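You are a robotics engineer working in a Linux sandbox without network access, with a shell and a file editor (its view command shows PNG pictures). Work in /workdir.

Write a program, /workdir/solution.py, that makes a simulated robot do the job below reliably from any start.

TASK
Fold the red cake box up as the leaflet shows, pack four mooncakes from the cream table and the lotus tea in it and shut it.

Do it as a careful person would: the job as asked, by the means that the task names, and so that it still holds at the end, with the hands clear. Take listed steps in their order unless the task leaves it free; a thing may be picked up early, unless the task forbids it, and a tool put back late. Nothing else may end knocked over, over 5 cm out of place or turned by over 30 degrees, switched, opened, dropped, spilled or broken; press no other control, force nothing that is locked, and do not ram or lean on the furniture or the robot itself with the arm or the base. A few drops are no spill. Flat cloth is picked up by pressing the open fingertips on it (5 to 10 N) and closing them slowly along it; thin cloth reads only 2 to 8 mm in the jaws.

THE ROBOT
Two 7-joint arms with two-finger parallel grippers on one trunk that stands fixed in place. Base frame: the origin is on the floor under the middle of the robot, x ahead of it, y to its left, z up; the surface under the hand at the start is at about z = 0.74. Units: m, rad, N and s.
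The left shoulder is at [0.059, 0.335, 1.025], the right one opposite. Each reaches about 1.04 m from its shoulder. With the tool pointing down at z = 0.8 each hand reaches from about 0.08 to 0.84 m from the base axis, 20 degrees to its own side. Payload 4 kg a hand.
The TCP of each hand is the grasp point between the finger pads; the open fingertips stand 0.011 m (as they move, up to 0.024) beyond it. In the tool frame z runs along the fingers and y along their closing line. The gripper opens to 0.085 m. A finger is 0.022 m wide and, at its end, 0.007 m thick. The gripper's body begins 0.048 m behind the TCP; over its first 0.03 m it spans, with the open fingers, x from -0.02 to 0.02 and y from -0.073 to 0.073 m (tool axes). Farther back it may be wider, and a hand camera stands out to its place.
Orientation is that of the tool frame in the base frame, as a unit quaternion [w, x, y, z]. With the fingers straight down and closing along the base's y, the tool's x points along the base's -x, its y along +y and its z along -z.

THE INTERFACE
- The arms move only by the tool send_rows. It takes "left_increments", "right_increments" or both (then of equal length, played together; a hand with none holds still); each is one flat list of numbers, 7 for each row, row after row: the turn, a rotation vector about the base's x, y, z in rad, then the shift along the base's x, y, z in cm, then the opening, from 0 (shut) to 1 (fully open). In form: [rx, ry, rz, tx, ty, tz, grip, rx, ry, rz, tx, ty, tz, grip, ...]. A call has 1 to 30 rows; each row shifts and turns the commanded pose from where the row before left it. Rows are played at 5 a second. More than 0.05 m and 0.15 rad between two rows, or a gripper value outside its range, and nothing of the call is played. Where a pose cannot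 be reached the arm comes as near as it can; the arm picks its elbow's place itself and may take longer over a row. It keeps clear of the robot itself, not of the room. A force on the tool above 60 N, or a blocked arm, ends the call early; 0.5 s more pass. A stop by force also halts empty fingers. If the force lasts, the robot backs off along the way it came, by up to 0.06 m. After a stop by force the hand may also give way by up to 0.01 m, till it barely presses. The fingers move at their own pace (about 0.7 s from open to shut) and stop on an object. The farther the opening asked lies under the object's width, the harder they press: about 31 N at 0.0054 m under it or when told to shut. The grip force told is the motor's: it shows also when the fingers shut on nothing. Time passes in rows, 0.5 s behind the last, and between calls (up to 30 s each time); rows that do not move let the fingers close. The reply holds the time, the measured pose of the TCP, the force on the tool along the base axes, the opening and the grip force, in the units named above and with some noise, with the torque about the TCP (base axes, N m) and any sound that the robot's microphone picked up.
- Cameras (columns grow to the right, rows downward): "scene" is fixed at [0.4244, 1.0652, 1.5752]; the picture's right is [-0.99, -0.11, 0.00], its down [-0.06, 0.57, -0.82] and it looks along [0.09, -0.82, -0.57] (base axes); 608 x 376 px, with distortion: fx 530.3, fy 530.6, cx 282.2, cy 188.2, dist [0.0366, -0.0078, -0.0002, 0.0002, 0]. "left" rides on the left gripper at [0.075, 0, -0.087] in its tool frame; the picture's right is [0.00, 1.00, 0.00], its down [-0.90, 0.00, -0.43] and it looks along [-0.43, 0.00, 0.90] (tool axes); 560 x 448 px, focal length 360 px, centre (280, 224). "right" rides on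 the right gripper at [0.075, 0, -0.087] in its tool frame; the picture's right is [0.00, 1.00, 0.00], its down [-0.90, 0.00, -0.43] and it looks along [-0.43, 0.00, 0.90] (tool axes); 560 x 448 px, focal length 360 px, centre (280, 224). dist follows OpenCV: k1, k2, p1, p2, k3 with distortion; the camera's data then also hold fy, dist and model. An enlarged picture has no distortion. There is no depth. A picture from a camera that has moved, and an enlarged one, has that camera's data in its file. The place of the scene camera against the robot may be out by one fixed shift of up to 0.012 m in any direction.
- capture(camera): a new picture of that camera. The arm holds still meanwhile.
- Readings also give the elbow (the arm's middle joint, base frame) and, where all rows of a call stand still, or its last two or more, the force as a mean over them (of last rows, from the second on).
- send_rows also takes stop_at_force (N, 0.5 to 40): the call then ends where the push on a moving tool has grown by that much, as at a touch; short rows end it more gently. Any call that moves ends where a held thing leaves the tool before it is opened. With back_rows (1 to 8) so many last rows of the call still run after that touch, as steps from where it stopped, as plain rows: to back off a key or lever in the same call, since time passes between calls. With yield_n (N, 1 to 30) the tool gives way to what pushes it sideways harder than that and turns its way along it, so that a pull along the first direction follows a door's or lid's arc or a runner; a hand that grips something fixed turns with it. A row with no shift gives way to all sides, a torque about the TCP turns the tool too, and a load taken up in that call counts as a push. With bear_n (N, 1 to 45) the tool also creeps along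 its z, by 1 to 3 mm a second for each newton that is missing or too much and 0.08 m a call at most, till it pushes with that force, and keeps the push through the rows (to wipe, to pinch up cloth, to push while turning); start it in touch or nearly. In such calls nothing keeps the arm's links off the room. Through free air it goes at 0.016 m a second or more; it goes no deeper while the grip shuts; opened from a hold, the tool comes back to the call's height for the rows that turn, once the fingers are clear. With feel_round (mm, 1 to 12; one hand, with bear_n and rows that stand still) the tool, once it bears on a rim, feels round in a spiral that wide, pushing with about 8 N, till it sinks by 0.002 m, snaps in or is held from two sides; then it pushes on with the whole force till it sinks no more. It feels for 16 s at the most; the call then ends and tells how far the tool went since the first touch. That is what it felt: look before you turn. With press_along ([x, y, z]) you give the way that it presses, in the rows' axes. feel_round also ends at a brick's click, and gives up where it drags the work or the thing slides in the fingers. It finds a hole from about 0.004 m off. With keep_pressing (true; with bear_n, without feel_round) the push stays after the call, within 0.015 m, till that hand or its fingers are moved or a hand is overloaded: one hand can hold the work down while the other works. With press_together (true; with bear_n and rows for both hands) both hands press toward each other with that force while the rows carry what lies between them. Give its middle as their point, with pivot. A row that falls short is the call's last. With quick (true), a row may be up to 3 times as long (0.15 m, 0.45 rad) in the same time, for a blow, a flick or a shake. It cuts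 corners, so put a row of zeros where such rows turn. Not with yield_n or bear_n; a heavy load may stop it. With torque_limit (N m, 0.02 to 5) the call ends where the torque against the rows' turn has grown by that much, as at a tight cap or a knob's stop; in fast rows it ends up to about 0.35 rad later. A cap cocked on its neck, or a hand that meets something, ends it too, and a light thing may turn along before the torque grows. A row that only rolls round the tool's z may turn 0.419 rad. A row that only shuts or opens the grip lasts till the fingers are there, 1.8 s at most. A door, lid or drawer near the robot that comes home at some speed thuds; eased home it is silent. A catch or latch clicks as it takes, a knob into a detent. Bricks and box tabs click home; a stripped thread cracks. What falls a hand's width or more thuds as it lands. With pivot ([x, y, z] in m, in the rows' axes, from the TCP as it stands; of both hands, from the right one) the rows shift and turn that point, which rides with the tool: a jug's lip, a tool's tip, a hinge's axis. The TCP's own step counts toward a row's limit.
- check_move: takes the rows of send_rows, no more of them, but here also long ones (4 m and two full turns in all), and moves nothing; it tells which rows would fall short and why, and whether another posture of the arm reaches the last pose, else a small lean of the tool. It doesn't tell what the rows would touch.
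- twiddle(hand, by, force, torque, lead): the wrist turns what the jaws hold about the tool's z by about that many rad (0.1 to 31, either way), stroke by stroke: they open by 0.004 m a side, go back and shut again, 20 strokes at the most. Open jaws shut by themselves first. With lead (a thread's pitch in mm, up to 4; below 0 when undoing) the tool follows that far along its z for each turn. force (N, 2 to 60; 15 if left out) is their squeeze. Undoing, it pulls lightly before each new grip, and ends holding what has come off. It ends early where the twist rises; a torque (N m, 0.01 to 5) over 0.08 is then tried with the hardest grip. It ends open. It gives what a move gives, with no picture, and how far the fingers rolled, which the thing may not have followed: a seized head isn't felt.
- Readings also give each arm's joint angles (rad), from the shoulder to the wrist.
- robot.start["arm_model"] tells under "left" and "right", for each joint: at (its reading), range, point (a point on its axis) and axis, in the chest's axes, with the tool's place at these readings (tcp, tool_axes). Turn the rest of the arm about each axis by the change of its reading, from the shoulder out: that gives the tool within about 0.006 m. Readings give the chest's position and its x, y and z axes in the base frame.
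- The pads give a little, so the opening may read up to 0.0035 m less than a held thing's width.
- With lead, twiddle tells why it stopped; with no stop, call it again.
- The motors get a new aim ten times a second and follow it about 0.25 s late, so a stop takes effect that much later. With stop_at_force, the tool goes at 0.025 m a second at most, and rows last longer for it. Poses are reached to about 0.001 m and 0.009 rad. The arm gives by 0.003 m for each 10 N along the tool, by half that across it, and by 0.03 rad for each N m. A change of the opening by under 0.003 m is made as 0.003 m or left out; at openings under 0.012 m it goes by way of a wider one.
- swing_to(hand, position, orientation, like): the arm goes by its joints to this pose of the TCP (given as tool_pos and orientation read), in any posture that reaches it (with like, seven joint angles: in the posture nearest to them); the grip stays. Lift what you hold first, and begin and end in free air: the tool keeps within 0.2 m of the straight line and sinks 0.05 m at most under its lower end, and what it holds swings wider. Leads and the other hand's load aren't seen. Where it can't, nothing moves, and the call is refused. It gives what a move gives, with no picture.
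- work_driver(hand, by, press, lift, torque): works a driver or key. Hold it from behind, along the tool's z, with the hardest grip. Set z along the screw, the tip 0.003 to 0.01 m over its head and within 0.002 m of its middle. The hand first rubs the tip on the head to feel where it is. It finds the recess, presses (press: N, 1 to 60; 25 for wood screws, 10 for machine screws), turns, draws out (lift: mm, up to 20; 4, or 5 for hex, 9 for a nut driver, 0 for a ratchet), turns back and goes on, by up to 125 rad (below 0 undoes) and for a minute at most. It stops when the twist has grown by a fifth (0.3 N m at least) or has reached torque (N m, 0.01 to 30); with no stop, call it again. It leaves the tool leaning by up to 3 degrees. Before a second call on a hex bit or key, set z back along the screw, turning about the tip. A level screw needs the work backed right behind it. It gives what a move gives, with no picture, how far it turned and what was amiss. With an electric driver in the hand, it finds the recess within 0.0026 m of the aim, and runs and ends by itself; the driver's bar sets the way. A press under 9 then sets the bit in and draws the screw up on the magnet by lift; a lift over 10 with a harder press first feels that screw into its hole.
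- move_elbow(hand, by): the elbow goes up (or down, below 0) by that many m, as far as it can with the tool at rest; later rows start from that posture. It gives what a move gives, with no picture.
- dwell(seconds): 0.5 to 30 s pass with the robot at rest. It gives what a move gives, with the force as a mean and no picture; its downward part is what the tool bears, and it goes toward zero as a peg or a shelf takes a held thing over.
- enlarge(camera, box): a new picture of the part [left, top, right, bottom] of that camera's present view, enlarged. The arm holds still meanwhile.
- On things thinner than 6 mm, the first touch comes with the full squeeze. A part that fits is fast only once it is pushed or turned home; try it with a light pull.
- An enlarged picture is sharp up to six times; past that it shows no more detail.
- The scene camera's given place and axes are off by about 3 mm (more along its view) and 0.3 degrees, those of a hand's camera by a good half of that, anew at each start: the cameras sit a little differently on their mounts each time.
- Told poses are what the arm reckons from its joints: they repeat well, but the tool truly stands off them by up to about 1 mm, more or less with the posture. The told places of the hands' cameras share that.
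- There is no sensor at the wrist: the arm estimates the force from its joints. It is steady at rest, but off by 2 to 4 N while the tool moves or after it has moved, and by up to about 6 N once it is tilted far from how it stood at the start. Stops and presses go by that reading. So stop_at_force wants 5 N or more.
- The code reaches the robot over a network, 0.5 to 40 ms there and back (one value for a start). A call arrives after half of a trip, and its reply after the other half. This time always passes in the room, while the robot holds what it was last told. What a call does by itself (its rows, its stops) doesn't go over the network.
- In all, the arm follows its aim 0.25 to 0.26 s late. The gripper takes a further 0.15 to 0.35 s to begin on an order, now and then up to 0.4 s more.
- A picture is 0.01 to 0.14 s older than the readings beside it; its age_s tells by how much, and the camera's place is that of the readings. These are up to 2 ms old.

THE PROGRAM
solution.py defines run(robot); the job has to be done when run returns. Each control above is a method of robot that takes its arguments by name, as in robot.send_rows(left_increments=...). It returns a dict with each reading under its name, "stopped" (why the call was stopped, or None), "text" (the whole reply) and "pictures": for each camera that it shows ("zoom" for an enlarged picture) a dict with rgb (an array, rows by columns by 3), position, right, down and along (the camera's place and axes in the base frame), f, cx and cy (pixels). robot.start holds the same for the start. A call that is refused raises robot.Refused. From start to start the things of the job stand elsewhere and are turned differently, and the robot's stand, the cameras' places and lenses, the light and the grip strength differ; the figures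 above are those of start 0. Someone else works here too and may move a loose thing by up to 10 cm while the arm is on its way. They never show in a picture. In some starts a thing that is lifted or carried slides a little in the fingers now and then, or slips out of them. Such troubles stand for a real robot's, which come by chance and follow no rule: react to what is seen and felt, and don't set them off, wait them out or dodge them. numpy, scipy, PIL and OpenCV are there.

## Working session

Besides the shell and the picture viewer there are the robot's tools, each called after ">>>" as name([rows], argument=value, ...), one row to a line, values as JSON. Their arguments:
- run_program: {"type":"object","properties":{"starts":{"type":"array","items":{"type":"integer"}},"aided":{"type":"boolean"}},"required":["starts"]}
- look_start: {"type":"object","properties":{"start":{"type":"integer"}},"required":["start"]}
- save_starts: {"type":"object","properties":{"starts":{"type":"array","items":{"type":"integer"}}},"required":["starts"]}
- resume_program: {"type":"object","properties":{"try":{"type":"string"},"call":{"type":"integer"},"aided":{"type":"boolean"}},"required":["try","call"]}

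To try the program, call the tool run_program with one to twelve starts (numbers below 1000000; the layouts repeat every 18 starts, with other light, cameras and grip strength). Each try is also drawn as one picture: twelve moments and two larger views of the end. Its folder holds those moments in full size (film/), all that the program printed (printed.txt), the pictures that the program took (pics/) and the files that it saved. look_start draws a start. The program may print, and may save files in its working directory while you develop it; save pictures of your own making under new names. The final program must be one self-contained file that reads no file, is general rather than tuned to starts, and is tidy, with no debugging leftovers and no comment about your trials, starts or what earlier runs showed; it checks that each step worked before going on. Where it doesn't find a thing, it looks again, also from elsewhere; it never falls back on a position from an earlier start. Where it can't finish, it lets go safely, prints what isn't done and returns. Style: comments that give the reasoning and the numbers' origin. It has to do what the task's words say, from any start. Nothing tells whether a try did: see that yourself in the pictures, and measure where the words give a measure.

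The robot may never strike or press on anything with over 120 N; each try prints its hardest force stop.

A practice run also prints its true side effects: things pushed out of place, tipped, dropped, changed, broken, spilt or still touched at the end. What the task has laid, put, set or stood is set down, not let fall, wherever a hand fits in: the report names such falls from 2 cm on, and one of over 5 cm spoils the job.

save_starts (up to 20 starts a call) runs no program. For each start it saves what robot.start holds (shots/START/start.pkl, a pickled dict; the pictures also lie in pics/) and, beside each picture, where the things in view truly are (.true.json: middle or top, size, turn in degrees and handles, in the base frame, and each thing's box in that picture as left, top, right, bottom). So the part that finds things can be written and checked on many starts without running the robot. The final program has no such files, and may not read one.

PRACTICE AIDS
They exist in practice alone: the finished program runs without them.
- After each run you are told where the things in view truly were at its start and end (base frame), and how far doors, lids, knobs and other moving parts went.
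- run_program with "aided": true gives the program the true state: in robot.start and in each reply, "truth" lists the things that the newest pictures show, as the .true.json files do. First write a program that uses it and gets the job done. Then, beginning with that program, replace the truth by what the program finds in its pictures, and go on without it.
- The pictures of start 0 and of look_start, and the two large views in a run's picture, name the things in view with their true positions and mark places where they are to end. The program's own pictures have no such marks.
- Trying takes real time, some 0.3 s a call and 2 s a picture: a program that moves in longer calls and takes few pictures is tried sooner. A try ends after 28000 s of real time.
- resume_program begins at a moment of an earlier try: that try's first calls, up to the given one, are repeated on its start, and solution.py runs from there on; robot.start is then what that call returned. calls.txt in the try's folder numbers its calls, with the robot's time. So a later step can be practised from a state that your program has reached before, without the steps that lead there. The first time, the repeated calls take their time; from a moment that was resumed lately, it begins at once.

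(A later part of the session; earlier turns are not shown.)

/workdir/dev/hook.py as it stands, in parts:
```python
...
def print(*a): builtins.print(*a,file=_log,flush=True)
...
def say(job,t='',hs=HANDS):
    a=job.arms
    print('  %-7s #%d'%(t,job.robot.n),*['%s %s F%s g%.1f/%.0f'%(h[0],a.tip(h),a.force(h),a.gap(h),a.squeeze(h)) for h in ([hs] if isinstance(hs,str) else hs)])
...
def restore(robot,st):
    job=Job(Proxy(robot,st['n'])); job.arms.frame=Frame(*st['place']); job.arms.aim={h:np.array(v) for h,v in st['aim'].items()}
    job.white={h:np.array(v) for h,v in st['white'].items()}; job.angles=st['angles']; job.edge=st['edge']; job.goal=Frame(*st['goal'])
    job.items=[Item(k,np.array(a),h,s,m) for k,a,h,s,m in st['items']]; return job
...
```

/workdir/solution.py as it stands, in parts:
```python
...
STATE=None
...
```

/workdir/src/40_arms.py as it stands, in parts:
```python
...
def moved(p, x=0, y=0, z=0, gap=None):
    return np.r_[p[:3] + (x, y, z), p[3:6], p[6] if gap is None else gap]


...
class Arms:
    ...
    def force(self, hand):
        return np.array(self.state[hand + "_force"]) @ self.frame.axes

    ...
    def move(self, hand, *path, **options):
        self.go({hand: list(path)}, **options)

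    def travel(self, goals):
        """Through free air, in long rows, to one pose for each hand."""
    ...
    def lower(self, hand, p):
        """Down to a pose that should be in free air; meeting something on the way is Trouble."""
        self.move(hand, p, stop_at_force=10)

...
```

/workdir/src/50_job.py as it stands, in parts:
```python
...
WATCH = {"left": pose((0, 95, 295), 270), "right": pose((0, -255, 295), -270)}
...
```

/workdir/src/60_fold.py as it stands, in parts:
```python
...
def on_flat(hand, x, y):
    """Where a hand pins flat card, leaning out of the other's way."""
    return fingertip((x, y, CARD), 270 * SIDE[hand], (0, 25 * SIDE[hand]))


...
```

```bash
cd /workdir; cat src/60_fold.py; cat dev/m1.py dev/hook.py; cat tools/build.py tools/log.sh
```

```text
# ------------------------------------------------------------------------------------------------
# Folding. A crease springs back: held for some seconds at an angle, it keeps 0.68 of what lay over
# 16 degrees. So each panel is bent well past its place, and further if it then falls short.

KEEPS = 0.68
HOLD = 5.0                    # s


def ray(angle):
    return vec(cos(angle), sin(angle))


def behind(angle):
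    """In a crease's plane, the normal of the outer face of a panel that stands at this angle."""
    return vec(sin(angle), -cos(angle))


HINGE = vec(0, CARD / 2)


class Crease:
    """The upright plane across a crease on the table, in (u outward, z up), and a hand in it."""

    def __init__(self, arms, name, hand, yaw, through=(0, 0), lean=(0, 0)):
        self.arms, self.hand, self.yaw, self.lean = arms, hand, yaw, lean
        self.out, through = PANELS[name].out, vec(*through, 0)
        self.origin = through + self.out * ((PANELS[name].hinge - through) @ self.out)
        # The shut fingers' square corner that faces the crease. Where they lean along the crease,
        # one of the round tips stands a little lower than their middle.
        self.inner = vec(-FINGER * np.sign(tool(yaw)[:, 0] @ self.out), 0, 0)
        self.sag = ROUND * (1 - cos(np.hypot(*lean)) + sin(np.hypot(*lean)))

    def point(self, uz):
        return self.origin + self.out * uz[0] + UP * uz[1]

    def flat(self, vector):
        return vec(vector @ self.out, vector[2])

    def corner(self, uz):
        """The pose with the inner corner of the upright, shut fingers there."""
        return pose(self.point(uz) + UP * self.sag, self.yaw, self.lean, by=self.inner)

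    def corner_now(self):
        return self.flat(self.arms.tip(self.hand, self.inner) - self.origin) - (0, self.sag)

    def tips(self, uz, lean, gap):
        """With the jaws closing across the crease: the pose that has the point between the
        middles of the two round tips there, and leans outward by `lean`."""
        return pose(self.point(uz), self.yaw, self.out[:2] * lean, gap, by=(0, 0, -ROUND))

    def tips_now(self):
        half = self.arms.gap(self.hand) / 2 + ROUND
        return [self.flat(self.arms.tip(self.hand, (0, y, -ROUND)) - self.origin)
                for y in (-half, half)]

    def move(self, *path, **options):
        self.arms.move(self.hand, *path, **options)


def bite(job, crease, edge, newtons):
    """The finger stands on the table and presses its square corner on the card's cut edge. Returns
    how far the aim lies past the edge."""
    arms, hand = job.arms, crease.hand
    free = arms.force(hand)
    aim = vec(edge - 0.55 * newtons, -2)
    crease.move(crease.corner((edge + 7, -2)), crease.corner((edge + 6, -2)), crease.corner(aim),
                step=5)
    for _ in range(5):
        push, load = crease.flat(arms.force(hand) - free)
        missing = newtons - (push - 0.4 * max(load, 0))
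        if missing < 2:
            break
        aim -= min(0.7 * missing, 6), np.clip(0.4 * (3 - load), -2, 2)
        crease.move(crease.corner(aim), step=3)
    job.follow_pin()
    felt = crease.corner_now()
    print('   bite', aim, felt, vec(push, load), arms.tip(OTHER[hand]), arms.force(OTHER[hand]))
    if missing > 5 or abs(felt[0] - edge) > 9 or felt[1] > 2.5:
        raise Trouble("the finger did not find the card's edge")
    # The edge tells where the crease is better than the pictures did; the pad sinks in by 0.5.
    arms.frame = Frame(*arms.frame.to_base(crease.out * (felt[0] + 0.5 - edge))[:2],
                       arms.frame.heading)
    return edge - crease.flat(arms.now(hand)[:3] - crease.origin)[0] + FINGER


def beside_edge(crease, angle, length):
    """Where the finger waits to come down beside a panel's edge."""
    return crease.corner(length * ray(angle) + (8, 30))


def stand_up(job, crease, angle, length, newtons):
    """Takes a panel that stands at `angle` to upright. The finger ends 12 under its edge."""
    def arc(past, angles):
        radii = length - np.interp(angles, (50, 90), (past, 12))
        return [crease.corner(HINGE + r * ray(a)) for r, a in zip(radii, angles)]

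    past, edge = 12, length * ray(angle)
    job.arms.lower(crease.hand, crease.corner((edge[0] + 8, max(edge[1] - 12, 6))))
    if edge[1] < 8:
        # Card lies too flat for a finger to get under it, but its edge rises with the finger by
        # friction. It slips off the tip at some 20 degrees and stays a little raised; then a second
        # bite takes it well above the tip.
        past = bite(job, crease, edge[0], newtons)
        crease.move(*arc(past, np.arange(4, 25, 4)), step=4)
        say(job, 'first', crease.hand)
        crease.move(crease.corner((length + 8, length * sin(20))), crease.corner((length + 8, 6)),
                    step=12)
    if edge[1] < 16:
        past, angle = bite(job, crease, edge[0], newtons), 0
    crease.move(*arc(past, np.append(np.arange(angle + 6, 90, 6), 95)), step=7)
    job.follow_pin()


def bend_over(job, crease, length, over):
    """Bends an upright panel on to the angle `over`, holds it there and lets it come back."""
    radius = length - 12

    def against(angle):
        return crease.corner(HINGE + radius * ray(angle) + CARD / 2 * behind(angle))

    # The arm's give costs about 7 degrees; where the finger truly is tells the panel's angle.
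    aim = over + 4
    crease.move(*map(against, np.linspace(100, aim, 8)), step=6)
    for _ in range(3):
        job.follow_pin()
        at = crease.corner_now() - HINGE
        angle = bearing(at) + np.degrees(np.arcsin(CARD / 2 / np.linalg.norm(at)))
        print('   over', over, 'aim %.0f is %.1f' % (aim, angle), at, job.arms.force(crease.hand), job.arms.frame.place)
        if abs(over - angle) > 25:
            raise Trouble("the panel did not give way")
        if angle > over - 1.5:
            break
        aim += over - angle + 1
        crease.move(against(aim), step=4)
    job.arms.wait(HOLD)
    rest = KEEPS * (over - 16) - 18
    crease.move(*map(against, np.linspace(over - 15, rest, 6)), moved(against(rest), z=45), step=15)


def on_flat(hand, x, y):
    """Where a hand pins flat card, leaning out of the other's way."""
    return fingertip((x, y, CARD), 270 * SIDE[hand], (0, 25 * SIDE[hand]))


ON_FRONT_WALL = fingertip((0, HALF_Y - WALL_TOP / 2, WALL + CARD), 180, (0, 8))
FIRM = 42                     # N on the pin against a bite of 15; the robot stops at 60


def fold_panel(job, name, over):
    """A side wall, a wing or the flap. The working hand's camera faces the robot, so that it
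    stays clear of the leaflet."""
    out, length, angle = PANELS[name].out, PANELS[name].length, job.angles[name]
    if name.endswith("side"):
        length += 1.5
        crease = Crease(job.arms, name, "left", 0, (0, 15), (0, 15))
        pin = on_flat("right", -50 * out[0], -12)
    elif name.endswith("wing"):
        crease = Crease(job.arms, name, "right", 0, (0, -225), (0, -10))
        pin = on_flat("left", -50 * out[0], -200)
    else:
        crease = Crease(job.arms, name, "right", -270)
        pin = on_flat("left", 0, -200)
    job.begin(crease.hand, beside_edge(crease, angle, length), pin, FIRM)
    stand_up(job, crease, angle, length, 15)
    bend_over(job, crease, length, over)


def fold_ear(job, name, over):
    """An ear stands upright on its side wall, so a finger sweeps it round from behind."""
    arms, (side, end, _) = job.arms, name.split()
    sx, sy = PANELS[side + " side"].out[0], PANELS[name].out[1]
    hand, pin = ("left", on_flat("right", 0, -55)) if end == "front" else ("right", ON_FRONT_WALL)
    hinge = vec(sx * (HALF_X + 25 * cos(job.angles[side + " side"])), PANELS[name].hinge[1], 22)

    def against(angle):
        along = vec(-sx * sin(angle), sy * cos(angle), 0)
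        back = vec(sx * cos(angle), sy * sin(angle), 0)
        thickness = np.abs(back) @ (13, FINGER, 0)
        return pose(hinge + 40 * along + (thickness + CARD / 2) * back, 270 * SIDE[hand])

    # Bending the side over may have splayed its ears by some 30 degrees.
    ready = moved(against(-50), z=40)
    if job.pinned:
        arms.travel({hand: ready})
    else:
        job.begin(hand, ready, pin, 22)
    arms.lower(hand, against(-50))
    arms.move(hand, *map(against, np.linspace(-35, over, 17)), step=11)
    say(job, 'ear')
    arms.wait(HOLD)
    arms.move(hand, *map(against, over - vec(15, 30, 45, 60, 75)), moved(against(over - 75), z=50),
              step=17)


def bend(job, names, fold, over, wanted, also):
    """Folds these panels by `fold`, looks, and tries again with those that fall short of the
    angle `wanted` by more than 5 degrees. `also` names what else may have moved."""
    over, todo = dict.fromkeys(names, over), names
    for _ in range(4):
        try:
            for name in todo:
                fold(job, name, over[name])
        except Trouble as trouble:
            print(f"Trouble with the {name}: {trouble}")
        job.look({**dict.fromkeys(names, (-5, 125)), **also})
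        todo = [name for name in names if job.angles[name] < wanted - 5]
        if not todo:
            return
        for name in todo:
            if job.angles[name] > wanted - 25:
                over[name] = min(over[name] + (wanted - job.angles[name]) / KEEPS, 172)
    raise Trouble(f"the {todo[0]} does not stay up")


def fold_sides(job):
    for side in ("near", "far"):
        ears = {f"{side} {end} ear": (-45, 10) for end in ("front", "back")}
        bend(job, [side + " side"], fold_panel, 143, 83, ears)


def fold_ears(job, end):
    bend(job, [f"{side} {end} ear" for side in ("near", "far")], fold_ear, 158, 90,
         {"near side": (60, 100), "far side": (60, 100)})


def crease_front(job):
    """Stands the front wall up against the ears, and creases the inner wall over its top."""
    crease = Crease(job.arms, "front wall", "left", 270)
    angle = job.angles["front wall"]
    job.begin("left", beside_edge(crease, angle, 100), on_flat("right", 0, -55), FIRM)
    # The strip is 100 long and jointed: it needs less lift than a side, and could buckle.
    stand_up(job, crease, angle, 100, 12)
    say(job, 'up')

    def on_inner_wall(angle):
        """34 from its root, the aim 5 beyond its face; `angle` counts from upright."""
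        root = HINGE + (-2, WALL) + WALL_TOP * ray(90 + angle)
        return crease.corner(root + 34 * ray(90 + angle) - 3.5 * behind(90 + angle))

    crease.move(*map(on_inner_wall, (15, 30, 45, 60, 75, 82)), step=6)
    say(job, 'bent')
    job.arms.wait(HOLD)
    off = on_inner_wall(50)
    crease.move(on_inner_wall(70), off, moved(off, y=25, z=8), moved(off, y=55, z=15),
                moved(off, y=85, z=15), moved(off, y=85, z=45), step=14)


def roll_front(job):
    """One open finger holds the front wall upright while the other takes the inner wall over and
    down. Then the jaws shut on both walls, which brings the tabs over their slots."""
    arms = job.arms
    crease = Crease(arms, "front wall", "left", 180)

    def astride(wall, inner):
        """Both tips on the card, with the front wall at `wall` and the inner wall bent by `inner`."""
        clear = ROUND + CARD / 2
        root = HINGE + WALL * ray(wall) + WALL_TOP * ray(wall + min(inner - 12, 90))
        upper = root + 37 * ray(wall + inner) + clear * behind(wall + inner)
        lower = HINGE + min(35, upper[1] - HINGE[1]) * ray(wall) + clear * behind(wall)
        lean, span = 180 - bearing(upper - lower) % 360, np.linalg.norm(upper - lower)
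        if lean > 55:                              # any flatter, and the hand meets the table
            lean, span = 55, 55
        middle = upper + ray(-lean) * span / 2 - 3 * ray(90 - lean)
        return crease.tips(middle, lean, span - 2 * ROUND)

    first = astride(35, 40)
    job.begin("left", moved(first, y=25, z=75), on_flat("right", 0, -55), FIRM)
    crease.move(moved(first, y=12), step=25)
    crease.move(first, *[astride(*w) for w in ((50, 45), (70, 48), (84, 52), (85, 60), (86, 70),
                                               (87, 80), (88, 90))], step=5, degrees=4)
    say(job, 'roll1')
    job.follow_pin()
    crease.move(*[astride(90, inner) for inner in range(100, 151, 10)], step=5, degrees=4)
    say(job, 'roll2'); peek(job)
    # The inner wall's edge drags over the floor. Pulling outward helps the jaws past that, and
    # they then read the two walls' 10 mm.
    for u in range(-8, 25, 4):
        job.follow_pin()
        crease.move(*[crease.tips((u, 13.5), 0, 0)] * 3)
        say(job, 'push%d' % u)
        if arms.gap("left") < 11.5:
            break
    job.follow_pin()
    off = crease.tips((-3, 17), 0, 30)
    crease.move(off, off, off, moved(off, z=70))


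def run(robot):
    job=Job(Proxy(robot))
    try:
        lay_out(job); print('edge',job.edge,table_edge(job.views),'goal',job.goal.place); dump(job,'laid')
        fold_sides(job); dump(job,'sides')
        fold_ears(job,'front'); dump(job,'ears')
        crease_front(job); job.look({'front wall':(0,100),'wall top':(0,100)}); dump(job,'creased')
        if job.angles['front wall']<30: return
        roll_front(job); job.angles.update({'front wall':90,'wall top':90,'inner wall':90}); job.look({'far side':(70,100),'near side':(70,100)}); dump(job,'rolled')
        job.arms.travel({'left':moved(ON_FRONT_WALL,z=30)}); job.arms.press('left',ON_FRONT_WALL,30); say(job,'seat'); job.look({}); print('clicks',job.arms.clicks); dump(job,'seated')
    except Trouble as e:
        print('TROUBLE',e); say(job); peek(job)
import builtins, time
_log=open('log.txt','w')
def print(*a): builtins.print(*a,file=_log,flush=True)
np.set_printoptions(precision=1,suppress=True,linewidth=200)
class Proxy:
    def __init__(s,robot,n=0): s._r=robot; s.n=n; s.T={}; s.start=robot.start; s.Refused=robot.Refused; s.pics=0; s.clock=0
    def __getattr__(s,name):
        f=getattr(s._r,name)
        def g(**k):
            r=f(**k); s.n+=1; s.clock=r.get('clock',s.clock)
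            if name=='capture':
                s.pics+=1
                for t in r.get('truth',[]):
                    if t['name'].startswith('red cake box'): s.T[t['name'].replace('red cake box ','').replace('left','far').replace('right','near').replace('lid wing','wing').replace('lid flap','flap')]=t
                s.things=[t for t in r.get('truth',[]) if t['name'] in('mooncake','lotus tea')]
            x=[l for l in r['text'].split('\n') if l.strip() and not l.startswith(('left_','right_','chest','clock')) and 'joints allow' not in l and 'stops so far' not in l]
            if name!='capture' and (x or r['stopped']): print('   !! #%d t=%.1f'%(s.n,s.clock),str(x or r['stopped'])[:230])
            return r
        return g
def short(n): return ''.join(w[0] for w in n.split())
def report(job,names=(),tag='look'):
    R=job.robot; b=R.T.get('red cake box'); s='%s #%d t=%.0f p%d %s'%(tag,R.n,R.clock,R.pics,job.arms.frame.place)
    if b: s+=' err%s'%(job.arms.frame.place-vec(b['centre'][0]*1000,b['centre'][1]*1000,wrap(b['yaw']-180)))
    for n in PANELS:
        t=R.T.get(n,{}).get('now')
        if n in names: s+=' %s=%.0f/%s'%(short(n),job.angles[n],'%.0f'%t if t is not None else '?')
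        elif t is not None and abs(t-job.angles[n])>4: s+=' (%s %.0f)'%(short(n),t)
    print(s)
    if b: builtins.print(repr(dict(n=R.n,pics=R.pics,place=job.arms.frame.place.tolist(),angles=dict(job.angles),box=[b['centre'],b['yaw']],true={n:t.get('now') for n,t in R.T.items()},names=list(names),white={h:np.array(job.white[h]).tolist() for h in HANDS})),file=open('looks.txt','a'))
_look=Job.look
def look(job,unknown,*a,**k):
    job.robot.T={}; r=_look(job,unknown,*a,**k); report(job,unknown); return r
Job.look=look
def say(job,t='',hs=HANDS):
    a=job.arms
    print('  %-7s #%d'%(t,job.robot.n),*['%s %s F%s g%.1f/%.0f'%(h[0],a.tip(h),a.force(h),a.gap(h),a.squeeze(h)) for h in ([hs] if isinstance(hs,str) else hs)])
def peek(job,t=''):
    R=job.robot; R.T={}; R.capture(camera='scene'); report(job,(),'  peek '+t)
def dump(job,name):
    st=dict(n=job.robot.n,place=job.arms.frame.place.tolist(),aim={h:job.arms.aim[h].tolist() for h in HANDS},white={h:np.array(job.white[h]).tolist() for h in HANDS},angles={k:float(v) for k,v in job.angles.items()},edge=float(job.edge),goal=job.goal.place.tolist(),items=[(i.kind,i.at.tolist(),float(i.heading),i.size,float(i.match)) for i in job.items])
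    builtins.print(name,repr(st),file=open('states.txt','a')); print('== %s #%d t=%.0f real %.0f'%(name,job.robot.n,job.robot.clock,time.time()-T0))
def restore(robot,st):
    job=Job(Proxy(robot,st['n'])); job.arms.frame=Frame(*st['place']); job.arms.aim={h:np.array(v) for h,v in st['aim'].items()}
    job.white={h:np.array(v) for h,v in st['white'].items()}; job.angles=st['angles']; job.edge=st['edge']; job.goal=Frame(*st['goal'])
    job.items=[Item(k,np.array(a),h,s,m) for k,a,h,s,m in st['items']]; return job
T0=time.time()
"""build.py main.py [run state] -> solution.py with dev hook"""
import sys,glob
s=''.join(open(f).read() for f in sorted(glob.glob('/workdir/src/*.py')))
if len(sys.argv)>1:
    s+=open('/workdir/dev/hook.py').read(); st=None
    if len(sys.argv)>2:
        st=[l.split(' ',1)[1] for l in open(glob.glob(f'/workdir/runs/{sys.argv[2]}*/states.txt')[0]) if l.split()[0]==sys.argv[3]][-1]
        print('resume at call',eval(st)['n'])
    s+=f'STATE={st}\n'+open(sys.argv[1]).read()
open('/workdir/solution.py','w').write(s); compile(s,'s','exec')
#!/bin/bash
# usage: log.sh [width] [grep -v pattern] [grep pattern]   (all starts of the newest try)
n=$(ls /workdir/runs | tail -1 | cut -d_ -f1); date +%T
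for d in /workdir/runs/${n}_*; do echo "#### $(basename $d)"; grep -Ev "${2:-zzzz}" $d/log.txt | grep -E "${3:-.}" | cut -c1-${1:-170}; tail -3 $d/printed.txt 2>/dev/null | cut -c1-250; done
```

```bash
cd /workdir; cat dev/p3.py; cat dev/lib1.py
```

```text
def seat(b,h='left'):
    P=pose([0,82,52],180); b.over(**{h:up(P,6)},z=70)
    for d in (6,12,18,24):
        b.go(**{h:[up(P,-d)]},step=3); b.say('seat%d'%d,h); b.truth('scene left')
    b.go(**{h:[up(P,10)]}); b.truth('scene left')
def hold_front(b,h='left'):
    P=pose([0,83.2,8],180,gap=30); b.over(**{h:P},z=62); P[6]=0; b.go(**{h:[P,P,P]}); b.say('hold',h); return P
def let_go(b,h,P):
    P=P.copy(); P[6]=30; b.go(**{h:[P,P,P,up(P,65)]})
def bite(b,h,C,L,H):
    def P(u,z): return pose(C.H+C.u*(u+11)+EZ*z,C.yaw)
    b.over(**{h:P(L+7,8)},z=65); f0=b.force(h); u,z=L-.3*H,-2.5
    b.go(**{h:[P(L+7,z),P(L+6,z),P(u,z)]},step=4)
    for k in range(4):
        F=b.force(h)-f0; p=b.tip(h)-C.H; print('  bite %.1f %.1f corner(%.1f %.1f) Fu%.1f Fz%.1f'%(L-u,z,p@C.u-11,p[2],F@C.u,F[2]))
        e=H-(F@C.u-.4*max(0,F[2]))
        if e<2: break
        u-=min(5,.6*e); z-=np.clip((3-F[2])*.4,-2,2); b.go(**{h:[P(u,z)]},step=3)
    return L-u,z
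def fold(b,h,C,L,H=15,top=165,r=29,hold=8):
    def P(u,z): return pose(C.H+C.u*(u+11)+EZ*z,C.yaw)
    od,z=bite(b,h,C,L,H); b.say('',OTHER[h])
    def say(t):
        F=b.force(h); p=b.tip(h)-C.H; print('%-8s corner(%.1f %.1f) Fu%.1f Fz%.1f'%(t,p@C.u-11,p[2],F@C.u,F[2]))
    b.go(**{h:[P(L-od,z+5),P(L-od-1,z+10),P(L-od-2,z+15)]},step=5); say('lift'); b.truth('scene '+h)
    b.go(**{h:[P(L-od-6,17),P(L-od-12,21),P(5,25),P(-2,28)]},step=5); say('up'); b.truth('scene '+h)
    def A(th,o): return P(r*cos(th)+(1.5-o)*sin(th),1.5+r*sin(th)-(1.5-o)*cos(th))
    b.go(**{h:[A(th,5) for th in np.linspace(100,top,8)]},step=6); say('over'); b.truth('scene '+h)
    b.dwell(hold)
    b.go(**{h:[A(th,0) for th in np.linspace(top-15,top*.59-15,5)]+[up(A(top*.59-15,0),40)]},step=15); b.truth('scene '+h)
def lid_at(D,E,s,out=0):
    """corner of a vertical finger on the lid's outer face (u outward from the back crease, z)"""
    t=D+E; return vec(48*cos(D),1.5+48*sin(D))+s*vec(cos(t),sin(t))+(1.5+out)*vec(sin(t),-cos(t))
def raise_lid(b,h='right',top=78):
    H=vec(0,-86.5,1.5); p0=vec(-100,-184.5,15.5)
    def G(t,g=0,back=0):
        ln=(0,-30+t*55/86); return pose(H+rx(-t)@(p0-H),-90,ln,g,(0,0,back))
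    b.over(right=G(0,32,38),z=70); b.go(right=[G(0,32),G(0,0),G(0,0),G(0,0)],step=15); b.say('grip','right')
    for ts in ((10,20,30,40,50,60),(70,top)):
        b.go(right=[G(t) for t in ts],step=10); b.say('t%d'%ts[-1],'right'); b.truth('scene left right')
    b.dwell(6)
    b.go(right=[G(t) for t in (70,60,50,45)],step=12); b.go(right=[G(45,32),G(45,32),G(45,32,45)]); b.truth('scene left right')
def shut(b):
    C=Crease((0,-86.5),(0,-1),-180); K=Crease((0,86.5),(0,1),180)
    d=lambda t:vec(cos(t),sin(t)); n=lambda t:vec(sin(t),-cos(t))
    def Q(D,t,out=0,press=2,g=70):
        q=vec(0,1.5)+41*d(D)+5*n(D); e=vec(0,1.5)+48*d(D)+(5-press)*n(t)
        w=(e-q)@d(t); p=e+d(t)*(-w+np.sqrt(w*w-(e-q)@(e-q)+(g+7)**2))
        a=np.degrees(np.arctan2(p[1]-q[1],q[0]-p[0])); m=(p+q)/2
        return C.at(m[0]+out,m[1],a,g,0,3.5)
    def G(u,z): return K.at(u,z,65,0,0,1)
    b.go(left=[pose([0,160,90],270),up(G(40,42),30)]); b.go(left=[G(12,42),G(3,42)])
    def U(s,D,t,a,out=0,g=70):
        p=vec(0,1.5)+48*d(D)+s*d(t)+(5+out)*n(t); return C.at(p[0],p[1],a,g,-(g+7)/2,3.5)
    A=U(150,27,27,68); b.go(right=[shift(A,0,-70,110),shift(A,0,-60,0),A])
    b.go(right=[U(140,36,48,68),U(125,42,68,70),U(100,48,92,70)],step=14)
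    b.go(right=[Q(*w) for w in ((45,115),(65,116),(80,118,-3),(90,120,-5),(90,135,-5),(90,150,-4),(90,160,-3))],step=8,deg=4); b.truth('scene left right')
    def total():
        g=b.last['right_finger_gap']*1000
        p=max((b.tip('right',(0,k*(g/2+3.5),-3.5))-C.H for k in(-1,1)),key=lambda p:p[1]); v=vec(p@C.u,p[2]-49.5)
        return np.degrees(np.arctan2(v[1],v[0])+np.arcsin(5/np.linalg.norm(v)))
    def lower(t,c,left=None):
        for k in range(3):
            b.go(right=[Q(90,c,-3)],left=left if k==0 else None,step=4); e=t-total(); print('lower',t,c,total()); tips(b,'right',C,'')
            if e<1: break
            c+=e
        b.truth('scene left right'); return c
    c=lower(162,163)
    b.go(left=[G(25,42),G(25,80)]); b.truth('scene left right')
    b.go(left=[G(0,80),G(-21,80)],step=6); tips(b,'left',K,'flap'); b.truth('scene left right')
    c=lower(170,c+9,[G(-16,65)]); tips(b,'left',K,'flap')
    b.go(left=[G(0,65),G(30,70)],step=8); b.truth('scene left right')
    for t in (175,180,182): c=lower(t,c+5)
    b.dwell(6)
    for t in (180,176,170,160): b.go(right=[Q(90,t,3)],step=5); b.truth('scene left right')
    b.go(right=[shift(Q(90,160,3),0,-40,120)],step=20); b.truth('scene left right')
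    b.dwell(20); b.truth('scene left right')
def carry(b,h,name,p,yaw,ask,w,to,yaw2,via=(),ln=(0,0)):
    for k in range(3):
        P=pose([p[0],p[1],5 if ln[0]==0 else 8],yaw,ln,gap=w+22); b.over(**{h:P},z=70); Q=P.copy(); Q[6]=ask; b.go(**{h:[Q,Q,Q]}); 
        R=[]
        for j in range(5): b.dwell(.5); R.append((b.last[h+'_finger_gap']*1000,b.last[h+'_finger_force']))
        print('ask',ask,np.array(R).T.tolist())
        E=pose([to[0],to[1],P[2]+3],yaw2,ln,gap=ask)
        ok=b.go(**{h:[up(Q,58)]+[pose([*v,63],yaw2,(-12,0),gap=ask) for v in via]+[up(E,55)]},carry=True,step=25); b.say('carry',h)
        if ok: break
        N=b.now(h); N[6]=w+22; N[2]=70; b.go(**{h:[N,up(N,40)]}); b.dwell(1)
        c=[b.B.T@(np.array(t['centre'])*1000-b.o) for t in b.r.capture(camera=h)['truth']+b.r.capture(camera='scene')['truth'] if t['name']==name]
        p=min(c,key=lambda c:np.hypot(*(c-N[:3])[:2])); print('slip',p)
    else: raise RuntimeError
    b.go(**{h:[up(E,8),up(E,3),up(E,0)]},carry=True,step=15); b.say('down',h)
    E=E.copy(); E[6]=w+6; b.go(**{h:[E,E,up(E,62)]})
    print([np.round(b.B.T@(np.array(t['centre'])*1000-b.o)).tolist() for t in b.r.capture(camera=h)['truth'] if t['name']==name])
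import numpy as np, builtins, re
from collections import namedtuple
from scipy.spatial.transform import Rotation as Rot
_log=open('log.txt','w')
def print(*a): builtins.print(*a,file=_log,flush=True)
np.set_printoptions(precision=1,suppress=True,linewidth=200)
HANDS=('left','right')
def sin(d): return np.sin(np.radians(d))
def cos(d): return np.cos(np.radians(d))
def turn(axis,d): return Rot.from_rotvec(np.radians(d)*np.array(axis,float)).as_matrix()
def rx(d): return turn([1,0,0],d)
def ry(d): return turn([0,1,0],d)
def rz(d): return turn([0,0,1],d)
def vec(*a): return np.array(a,float)
DOWN=np.diag([-1.,1,-1]); EZ=vec(0,0,1)
def mat(q): return Rot.from_quat([q[1],q[2],q[3],q[0]]).as_matrix()
def reach(gap): return 11+np.sqrt(57.5**2-(37-(85-gap)/2)**2)-44
def tool(yaw,lean): return turn([-lean[1],lean[0],0],1)@rz(yaw)@DOWN
def untool(R,near):
    up=-R[:,2]; s=np.hypot(up[0],up[1]); lean=up[:2]/max(s,1e-9)*np.degrees(np.arctan2(s,up[2]))
    M=tool(0,lean)@DOWN; M=M.T@R@DOWN; yaw=np.degrees(np.arctan2(M[1,0],M[0,0]))
    return near+(yaw-near+180)%360-180,lean
def pose(p,yaw=0,lean=(0,0),gap=0,at=(0,0,0)):
    """7-vector: tip centre, yaw, lean x, lean y, gap; `at` is the tool point that is put at p"""
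    return np.r_[np.array(p,float)-tool(yaw,lean)@np.array(at,float),yaw,lean[0],lean[1],gap]
def poseR(p,R,near,gap=0,at=(0,0,0)):
    yaw,lean=untool(R,near); return pose(p,yaw,lean,gap,at)
MID={'left':125,'right':-125}
class Bot:
    def __init__(s,robot):
        s.r=robot; s.last=robot.start; s.cmd={}; s.frame([0,0,0],0); s.heard=[]
        for h in HANDS: s.sync(h,MID[h],max(0,s.last[h+'_finger_gap']*1000))
    def sync(s,h,near=None,gap=None):
        near=s.cmd[h][3] if near is None else near; gap=s.cmd[h][6] if gap is None else min(85,gap)
        R=mat(s.last[h+'_orientation']); s.cmd[h]=poseR(np.array(s.last[h+'_tool_pos'])*1000+R[:,2]*reach(gap),R,near,gap)
    def frame(s,o,yaw): s.o=np.array(o,float); s.B=rz(yaw); s.yaw=yaw
    def world(s,P): return np.r_[s.o+s.B@P[:3],P[3]+s.yaw,s.B[:2,:2]@P[4:6],P[6]]
    def local(s,P): return np.r_[s.B.T@(P[:3]-s.o),P[3]-s.yaw,s.B[:2,:2].T@P[4:6],P[6]]
    def now(s,h): return s.local(s.cmd[h])
    def truth(s,cam='scene',show=True):
        T={}
        for c in cam.split():
            for t in s.r.capture(camera=c)['truth']: T[t['name'].replace('red cake box ','')]=t
        if show:
            b=T.get('red cake box')
            print('  T %.1f'%s.last['clock'],' '.join('%s=%.1f'%(''.join(w[0] for w in k.split()),t['now']) for k,t in sorted(T.items()) if 'now' in t and abs(t['now'])>.5), b and '| %s %.0f %d'%(s.B.T@(np.array(b['centre'])*1000-s.o),b['yaw']%360-180-s.yaw,b['tilt']))
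        return T
    def tip(s,h,at=(0,0,0)):
        R=mat(s.last[h+'_orientation']); p=np.array(s.last[h+'_tool_pos'])*1000+R[:,2]*reach(s.last[h+'_finger_gap']*1000)+R@np.array(at,float)
        return s.B.T@(p-s.o)
    def force(s,h): return s.B.T@np.array(s.last[h+'_force'])
    def say(s,t='',hs=HANDS):
        print('%-9s t=%.1f'%(t,s.last['clock']),*['%s %s F%s g%.1f/%.0f'%(h[0],s.tip(h),s.force(h),s.last[h+'_finger_gap']*1000,s.last[h+'_finger_force']) for h in ([hs] if isinstance(hs,str) else hs)])
    def note(s):
        x=[l for l in s.last['text'].split('\n') if l.strip() and not l.startswith(('left_','right_','chest','clock')) and 'joints allow' not in l and 'stops so far' not in l]
        if x or s.last['stopped']: print('   !! t=%.1f'%s.last['clock'],x or s.last['stopped'])
    @staticmethod
    def tcp(P):
        R=tool(P[3],P[4:6]); return P[:3]-R[:,2]*reach(P[6]),R
    def go(s,left=None,right=None,step=35,deg=7.5,carry=False,**kw):
        W={h:[s.cmd[h]]+[s.world(P) for P in w] for h,w in(('left',left),('right',right)) if w is not None}
        def rows_of(W):
            n=max(len(w) for w in W.values())
            for w in W.values(): w+=[w[-1]]*(n-len(w))
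            rows={h:[] for h in W}
            for k in range(1,n):
                m=1
                for w in W.values():
                    d=w[k]-w[k-1]; a=np.hypot(d[4],d[5]); m=max(m,np.linalg.norm(d[:3])/step,(abs(d[3])+a)/deg)
                m=int(np.ceil(m-1e-6))
                for h,w in W.items(): rows[h]+=[w[k-1]+(w[k]-w[k-1])*j/m for j in range(1,m+1)]
            return rows
        rows=rows_of(W)
        while True:
            n=len(next(iter(rows.values())))
            if n==0: return True
            size=int(np.ceil(n/np.ceil(n/30))); args={}
            for h,w in rows.items():
                flat=[]; p0,R0=s.tcp(s.cmd[h])
                for P in w[:size]:
                    p,R=s.tcp(P); flat+=[*Rot.from_matrix(R@R0.T).as_rotvec(),*(p-p0)/10,min(1,max(0,P[6]/85))]; p0,R0=p,R
                args[h+'_increments']=[float(v) for v in flat]; s.cmd[h]=P
            s.last=s.r.send_rows(**args,**kw); s.note(); why=s.last['stopped']
            if why and 'held thing left' in why and not carry:
                k=int(re.search(r'row (\d+)',why)[1])
                for h in HANDS:
                    if h not in rows: rows[h]=[s.cmd[h]]*n
                    s.sync(h,rows[h][k-1][3],rows[h][k-1][6])
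                rows=rows_of({h:[s.cmd[h]]+w[k-1:] for h,w in rows.items()})
            elif why or 'out of reach' in s.last['text']:
                for h in W: s.sync(h)
                if not carry: raise RuntimeError('stopped')
                return False
            else: rows={h:w[size:] for h,w in rows.items()}
    def over(s,left=None,right=None,z=110):
        """up, across, and down to the poses"""
        W={}
        for h,P in(('left',left),('right',right)):
            if P is None: continue
            A=s.now(h); A[2]=max(A[2],z); C=P.copy(); C[2]=max(C[2],z); W[h]=[A,C,P]
        s.go(**W)
        for h,w in W.items():
            e=np.linalg.norm(s.tip(h)-w[-1][:3])
            if e>3: print('   off by %.1f'%e,h); s.sync(h); s.go(**{h:[w[-1]]})
    def dwell(s,t): s.last=s.r.dwell(seconds=t); s.note()
def reframe(b,T=None,cam='scene',show=True):
    T=T or b.truth(cam,show=show); c=np.array(T['red cake box']['centre'])*1000; c[2]=740
    b.frame(c,T['red cake box']['yaw']%360-180); return T
def up(P,z): P=P.copy(); P[2]+=z; return P
def shift(P,*d): P=P.copy(); P[:len(d)]+=d; return P
OTHER={'left':'right','right':'left'}
```

```bash
cd /workdir; ls runs | tail -8; cat runs/047_start7/log.txt | cut -c1-200; cat dev/s9.py dev/s8.py dev/s7.py dev/s6.py dev/s5.py; ls view start0/pics
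```

```text
043_start6
043_start7
043_start8
044_start1
045_start1
046_start1
047_start4
047_start7
look #9 t=10 p6 [641.3 131.  -13.6] err[0.3 1.  0.4]
  slid    #20 l [-1.8 35.9  3.9] F[ 5.   1.5 12.4] g0.0/21 r [   4.6 -216.8    4.2] F[-4.3 -0.7 15.2] g0.0/20
look #24 t=28 p8 [627.5 140.2  -7.3] err[ 0.5  1.2 -0.3]
  slid    #34 l [-2.3 35.3  4. ] F[ 7.3  1.2 12.4] g0.0/19 r [  -1.2 -218.5    3.9] F[-1.8  4.  12.7] g0.0/20
look #38 t=42 p10 [615.8 139.8  -5. ] err[-0.2  1.8  0. ]
  slid    #48 l [-2.9 34.3  3.8] F[ 6.   1.2 12.1] g0.0/19 r [  -1.2 -217.9    3.9] F[-6.8  0.5 16.8] g0.0/19
look #52 t=56 p12 [614.8 138.8  -4.8] err[-0.2  0.8  0.2]
edge 417.5 221.5 goal [597.5 140.    0. ]
== laid #52 t=56 real 103
   !! #57 t=66.8 ['stopped in row 2 (right hand): the arm was blocked; the commanded pose is now the measured one']
Trouble with the near side: stopped in row 2 (right hand): the arm was blocked; the commanded pose is now the measured one
look #61 t=72 p14 [617.8 141.   -4.7] err[-0.2  1.   0.3] ns=-3/? nfe=-6/0 nbe=-2/?
   !! #67 t=83.5 ['stopped in row 1 (right hand): the arm was blocked; the commanded pose is now the measured one']
Trouble with the near side: stopped in row 1 (right hand): the arm was blocked; the commanded pose is now the measured one
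look #71 t=90 p16 [621.  143.1  -4.7] err[0.  1.1 0.3] ns=-4/? nfe=-2/0 nbe=-1/?
   !! #76 t=100.4 ['stopped in row 2 (right hand): the arm was blocked; the commanded pose is now the measured one']
Trouble with the near side: stopped in row 2 (right hand): the arm was blocked; the commanded pose is now the measured one
look #80 t=106 p18 [622.9 144.8  -4.7] err[-0.1  0.8  0.3] ns=-4/? nfe=-4/0 nbe=-2/?
   !! #86 t=117.4 ['stopped in row 1 (right hand): the arm was blocked; the commanded pose is now the measured one']
Trouble with the near side: stopped in row 1 (right hand): the arm was blocked; the commanded pose is now the measured one
look #90 t=124 p20 [625.9 147.2  -4.7] err[-0.1  1.2  0.3] ns=-7/? nfe=-2/0 nbe=-0/?
TROUBLE the near side does not stay up
          #90 l [ -1.8  92.2 294.9] F[-0.1 -0.9  1.4] g0.0/20 r [  -3.3 -257.7  293.7] F[-1.5  0.7  1.4] g0.0/23
  peek  #91 t=124 p21 [625.9 147.2  -4.7] err[-0.1  1.2  0.3]
def run(robot):
    b=Bot(robot); b.sync('left',270,58); b.sync('right',-180,70); T=reframe(b,cam='scene left right')
    L=lambda x,y:b.B.T@(vec(x,y,740)-b.o)
    p=L(724,-328); print(p)
    for z in (70,40,20,5):
        b.go(right=[pose([p[0],p[1],z],-180,gap=74)]); b.say('z%d'%z,'right'); print([np.round(b.B.T@(np.array(t['centre'])*1000-b.o)).tolist() for t in b.r.capture(camera='right')['truth'] if t['name']=='mooncake'])
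    b.r.capture(camera='scene')
    b.go(right=[pose([p[0],p[1],70],-180,gap=74)])
    c=[b.B.T@(np.array(t['centre'])*1000-b.o) for t in b.r.capture(camera='right')['truth'] if t['name']=='mooncake']; p=min(c,key=lambda c:np.linalg.norm(c-p))
    b.go(right=[pose([p[0]-60,p[1],190],-180,gap=74),pose([p[0]-60,p[1],190],0,gap=74),pose([p[0],p[1],190],0,gap=74)])
    carry(b,'right','mooncake',p,0,45,52,(60,-33),-180,[(150,-300),(150,-33)])
    b.go(right=[pose([0,-38,190],-180,gap=70),pose([170,-480,190],-152,gap=70)])
    carry(b,'right','lotus tea',L(767,-446),-152-b.yaw,37.5,40,(0,2),-180,[(150,-350),(150,-2)])
    b.go(right=[pose([0,0,190],-180,gap=70),pose([0,-300,200],-180,gap=70)]); reframe(b,cam='scene right left')
    shut(b)
def run(robot):
    b=Bot(robot); b.sync('left',270,60); b.sync('right',0,0); T=reframe(b,cam='scene left')
    b.go(right=[up(b.now('right'),30),pose([-100,-340,100],-130),pose([0,-350,80],-270)])
    P=pin(b,'left',0,-200,gap=60,lean=25,N=40); reframe(b,cam='scene right')
    fold(b,'right',Crease((0,-297.5),(0,-1),-270),40,H=17,top=116)
    unpin(b,'left',P); reframe(b,cam='scene left right')
    P=pin(b,'left',45,20,gap=40,lean=20,N=27); reframe(b,cam='scene right')
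    raise_lid(b); unpin(b,'left',P); reframe(b,cam='scene left right')
    shut(b)
def run(robot):
    b=Bot(robot); b.sync('left',180,30); b.sync('right',-270,40); T=reframe(b,cam='scene left')
    b.go(right=[pose([0,-150,120],-270)])
    seat(b); reframe(b,cam='scene left'); P=hold_front(b)
    ear(b,'right',-1,-1,a0=-37); reframe(b,cam='scene right')
    ear(b,'right',1,-1,a0=-13); reframe(b,cam='scene right')
    let_go(b,'left',P); b.over(right=pose([165,-225,70],-180),z=70)
    P=pin(b,'left',-30,-200,gap=60,lean=22,N=38); reframe(b,cam='scene right')
    fold(b,'right',Crease((102,-220),(1,0),-180),40.5,od=14)
    unpin(b,'left',P); b.go(right=[pose([0,-330,100],-90),pose([-165,-225,70],0)])
    P=pin(b,'left',30,-200,gap=60,lean=22,N=38); reframe(b,cam='scene right')
    fold(b,'right',Crease((-102,-220),(-1,0),0),40.5,od=19)
    unpin(b,'left',P); b.truth('scene left right')
def run(robot):
    b=Bot(robot); b.sync('left',270,0); b.sync('right',-270,40); T=reframe(b,cam='scene left')
    front_up(b,T['front wall']['now']); roll(b)
    P=b.now('right'); b.go(right=[up(P,33),up(P,100)]); b.truth('scene left right')
def run(robot):
    b=Bot(robot); reframe(b)
    break_side(b,1); reframe(b,cam='scene left')
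    break_side(b,-1); reframe(b,cam='scene left')
    P=pin(b,'right',0,-35,gap=40,lean=18,N=30)
    side(b,'left',1,13,top=143,hold=24); reframe(b,cam='scene left')
    side(b,'left',-1,13,top=149,hold=8); T=reframe(b,cam='scene left')
    ear(b,'left',-1,1,a0=-22); reframe(b,cam='scene left')
    ear(b,'left',1,1,a0=-15); unpin(b,'right',P); T=reframe(b,cam='scene left')
    break_front(b,th=T['right side']['now']); reframe(b,cam='scene left')
    P=pin(b,'right',0,-55,gap=40,lean=22,N=30); T=reframe(b,cam='scene left')
    front_up(b,T['front wall']['now']); roll(b)
    unpin(b,'right',P); b.truth('scene left right')
start0/pics:
000_left.json
000_left.png
000_right.json
000_right.png
000_scene.json
000_scene.png

view:
a.png
b.png
```

View /workdir/start0/pics/000_scene.png

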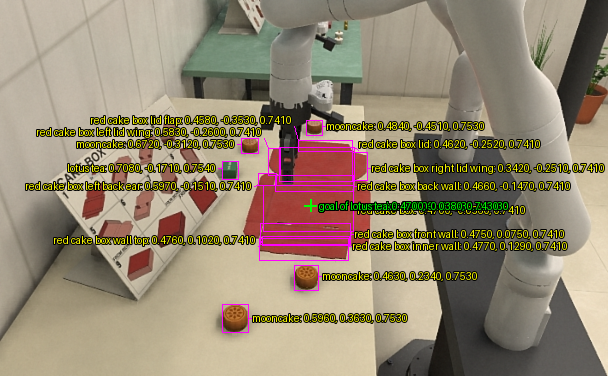

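```bash
cd /workdir; sed -n 50,62p runs/047_start7/calls.txt | cut -c1-300; ls runs/047_start7; cat runs/047_start4/log.txt | cut -c1-190; cat /tmp/t3.py; cat dev/kin.py
```

```text
50 56.4 s send_rows
51 56.4 s capture
52 56.4 s capture
53 61.1 s send_rows
54 62.5 s send_rows
55 64.2 s send_rows
56 65.3 s send_rows
57 66.8 s send_rows
58 67.9 s send_rows
59 72.2 s send_rows
60 72.2 s capture
61 72.2 s capture
62 77.1 s send_rows
calls.txt
film
film.png
log.txt
looks.txt
pics
printed.txt
solution.py
states.txt
look #10 t=24 p6 [594.7  78.5 -32.7] err[ 0.7 -1.5 -0.7]
  slid    #21 l [-2.5 37.1  3.7] F[ 7.7 -1.4 13.1] g0.0/24 r [   6.2 -218.4    3.2] F[-7.2 -0.2 14. ] g0.0/24
look #25 t=41 p8 [566.1 118.9  -8.8] err[-0.9 -0.1  0.2]
  slid    #34 l [-1.9 35.7  4.2] F[5.2 0.4 8.6] g0.0/24 r [   4.5 -217.9    3.3] F[-8.2  0.8 16.8] g0.0/24
look #38 t=54 p10 [563.4 119.9  -3.3] err[ 0.4 -1.1 -0.3]
  slid    #48 l [-0.4 35.5  4.1] F[ 8.1  0.5 11.7] g0.0/24 r [  -0.5 -218.     3.5] F[ 0.4  1.7 13.9] g0.0/24
look #52 t=68 p12 [554.9 120.2  -2. ] err[-0.1 -0.8  0. ]
edge 368.5 369.5 goal [548.5 120.    0. ]
== laid #52 t=68 real 117
   bite [35.9 -0.4] [46.5 -0.6] [15.7  5.9] [50.2 -0.7  6.8] [-1.7 -1.2 36.7]
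  first   #61 l [-162.4   16.1   14.9] F[-14.7   1.8  -0.9] g0.0/24
   bite [36.  0.] [47.8 -0.5] [18.8  6.9] [48.7 -0.7  6.7] [-0.2 -0.3 35.7]
   over 143 aim 147 is 141.2 [-27.3  23.9] [-6.1  1.9  7.9] [560.5 120.   -2. ]
   over 143 aim 150 is 143.9 [-28.3  22.5] [-5.9  1.8  8.9] [560.5 120.   -2. ]
   off [('right', array([-1.2,  1.8,  1.5]))]
look #74 t=110 p14 [559.6 120.2  -2.2] err[ 0.6 -0.8 -0.2] ns=82/83 nfe=-8/-6 nbe=-8/?
   bite [40.2 -2. ] [48.2 -0.2] [13.7  0.6] [-48.6  -1.9   6.8] [-4.4 -1.6 41.8]
  first   #82 l [154.7  16.1  18. ] F[1.8 1.1 0.4] g0.0/18
   bite [37.  -2.6] [47.6  0. ] [15.7  1.7] [-48.8  -1.9   6.8] [-5.4 -1.3 41.7]
   over 143 aim 147 is 137.2 [-25.6  25.7] [4.2 1.  8. ] [558.4 120.9  -2.2]
   over 143 aim 154 is 140.7 [-27.1  24.2] [6.  1.  9.1] [558.3 120.9  -2.2]
   over 143 aim 157 is 142.8 [-27.8  23. ] [ 5.4  1.5 10.6] [558.4 120.9  -2.2]
look #95 t=153 p16 [558.  119.7  -1.9] err[ 0.  -1.3  0.1] fs=82/83 ffe=-6/-6 fbe=-8/?
== sides #95 t=153 real 273
  ear     #101 l [-76.5  52.7  21.8] F[0.7 0.3 1.4] g0.0/18 r [  1.2 -44.7   6.6] F[-3.9  0.2 19.7] g0.0/24
  ear     #106 l [80.4 53.5 21.7] F[-0.   1.1  0.6] g0.0/18 r [  1.6 -44.5   6.6] F[-3.4  0.7 19.4] g0.0/23
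look #112 t=194 p18 [559.4 121.3  -1.7] err[ 0.4 -0.7 -0.7] fs=74/75 ffe=88/89 ns=76/77 nfe=88/88
== ears #112 t=194 real 345
   bite [91.6 -1.3] [102.1  -0.2] [12.3  2.8] [  2.3 -45.    6.8] [-2.9 -0.3 43.2]
  first   #122 l [  2.3 187.1  38.5] F[ 0.8 10.7  2.3] g0.0/24
   bite [88.9 -1.6] [99.5 -0.3] [13.6  2.7] [  2.3 -47.5   6.6] [-2.9 -0.7 43.3]
  up      #128 l [ 2.1 91.1 89.5] F[-0.6  3.3  2.3] g0.0/24 r [  2.3 -47.5   6.6] F[-2.7 -0.7 43.3] g0.0/24
  bent    #129 l [ 2.8 54.8 59.7] F[-4.3  2.4 15.2] g0.0/23 r [  2.4 -47.5   6.6] F[-2.1 -0.5 42.9] g0.0/24
   off [('left', array([ 2.2,  1.5, -0.1]))]
look #136 t=241 p20 [560.9 121.3  -1.5] err[ 0.9  0.3 -0.5] fw=56/52 wt=83/34 (iw 6) (fs 82) (ns 82)
== creased #136 t=241 real 436
  roll1   #144 l [ 0.9 67.1 43.7] F[-0.8  2.   9.7] g47.3/3 r [  1.  -44.2   6.8] F[-1.   1.6 39.8] g0.0/24
  roll2   #145 l [ 1.6 74.1 14.6] F[0.7 0.  4.9] g27.6/1 r [  1.  -44.2   6.8] F[-1.2  1.4 40.1] g0.0/24
  peek  #146 t=262 p21 [560.9 121.3  -1.5] err[ 0.9  0.3 -0.5] (fw 89) (wt 96) (iw 55) (fs 90) (ns 90)
  push-8  #147 l [ 1.5 78.4 11.6] F[0.9 0.5 5.7] g19.7/30 r [  1.  -44.2   6.8] F[-1.   1.4 39.7] g0.0/24
  push-4  #148 l [ 1.7 79.5 11.5] F[-0.  -2.8  5.3] g17.5/23 r [  1.  -44.2   6.8] F[-1.2  1.5 39.8] g0.0/24
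  push0   #149 l [ 1.6 83.2 11.6] F[-0.6 -4.7  5.4] g9.1/34 r [  1.  -44.2   6.8] F[-0.9  1.9 39.4] g0.0/24
look #154 t=272 p23 [559.6 119.8  -1.5] err[-0.4 -1.2 -0.5] (wt 73) (iw 106) fs=88/88 ns=88/88
== rolled #154 t=272 real 493
   !! #157 t=277.0 ['heard: click, click']
  seat    #159 l [ 0.4 82.1 50.7] F[ 0.7  1.3 29. ] g0.0/24 r [   1.5 -254.3  294.8] F[ 0.2  0.5 -0.4] g0.0/18
look #163 t=281 p25 [555.  120.3  -0.8] err[-1.  -0.7  0.2] (wt 84) (iw 96)
clicks 2
== seated #163 t=281 real 509
import glob,pickle,types,time
exec(''.join(open(f).read() for f in sorted(glob.glob('/workdir/src/*.py'))))
np.set_printoptions(precision=0,suppress=True)
L=pickle.load(open('/tmp/lay.pkl','rb'))
for k,l in L.items():
  for e in ([l['edge']] if l['edge'] else {9:[320],11:[320,370],12:[320,370],14:[320],16:[320,370],17:[320,370]}[k]):
    j=types.SimpleNamespace(edge=e,arms=types.SimpleNamespace(frame=Frame(*l['box'])),items=[Item('c',vec(*c[:2]),0,0,0) for c in l['cakes']+l['tea']])
    t0=time.time(); g=choose_place(j); o,la=work_area(); th=np.array([[*i.at,740] for i in j.items])
    r=lambda P,f:np.linalg.norm(f.from_base(th)[:,None,:2]-P,axis=2).min()-26
    print(k,e,np.array(l['box']),g.place,'outline %.0f land %.0f way %.0f'%(r(o,g),r(la,g),min(r(o,Frame(*(np.array(l['box'])*(1-s)+s*g.place))) for s in np.linspace(0,1,10))),'%.1fs'%(time.time()-t0))
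class Arm:
    def __init__(s,start,h):
        m=start['arm_model'][h]; s.q0=np.array(m['at']); s.lim=np.array(m['range']); A=np.array(start['chest axes']).T
        c=np.array(start['chest position'])
        s.pt=(np.array(m['point'])@A.T+c)*1000; s.ax=np.array(m['axis'])@A.T; s.ax/=np.linalg.norm(s.ax,axis=1)[:,None]
        s.p=(A@np.array(m['tcp'])+c)*1000; s.R=A@np.array(m['tool_axes']).T
    def fk(s,q):
        R=np.eye(3); t=np.zeros(3); P=[]; W=[]
        Rs=Rot.from_rotvec(s.ax*(q-s.q0)[:,None]).as_matrix()
        for i in range(7):
            P.append(R@s.pt[i]+t); W.append(R@s.ax[i])
            t=t+R@(s.pt[i]-Rs[i]@s.pt[i]); R=R@Rs[i]
        return R@s.p+t,R@s.R,np.array(P),np.array(W)
    def ik(s,p,R,q,n=60,margin=.05):
        q=np.array(q,float)
        for _ in range(n):
            p1,R1,P,W=s.fk(q)
            e=np.r_[(p-p1)/300,Rot.from_matrix(R@R1.T).as_rotvec()]
            if np.linalg.norm(e)<1e-3: return q
            J=np.r_[np.cross(W,p1-P).T/300,W.T]
            free=np.ones(7)
            for _ in range(2):
                Jf=J*free; d=Jf.T@np.linalg.solve(Jf@Jf.T+2e-3*np.eye(6),e)
                hit=((q<=s.lim[:,0]+margin)&(d<0))|((q>=s.lim[:,1]-margin)&(d>0))
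                if not hit.any(): break
                free[hit]=0
            q=np.clip(q+d*min(1,.4/np.abs(d).max()),s.lim[:,0]+margin,s.lim[:,1]-margin)
        return None
```

```bash
cd /workdir; cat > dev/m3.py <<'E'
def run(robot):
    job=restore(robot,STATE); arms=job.arms
    for hand,x,y in (('right',50,-12),('right',0,-12),('right',-50,-12),('left',50,-200)):
        p=on_flat(hand,x,y); arms.travel({hand:moved(p,z=30)}); arms.lower(hand,moved(p,z=6)); say(job,'free',hand)
        try:
            for d in (0,6,12,16,20,24,28,32,36):
                arms.move(hand,moved(p,z=-d),step=5); say(job,'d%d'%d,hand)
                if arms.force(hand)[2]>50: break
            print(np.round(np.array(arms.state[hand+'_joint angles'])*57.3), arms.state[hand+'_elbow'])
        except Trouble as e: print(e); say(job,'',hand)
        arms.move(hand,moved(p,z=60)); arms.travel(WATCH)
E
python3 tools/build.py dev/m3.py 047_start7 laid
```

```text
resume at call 52
```

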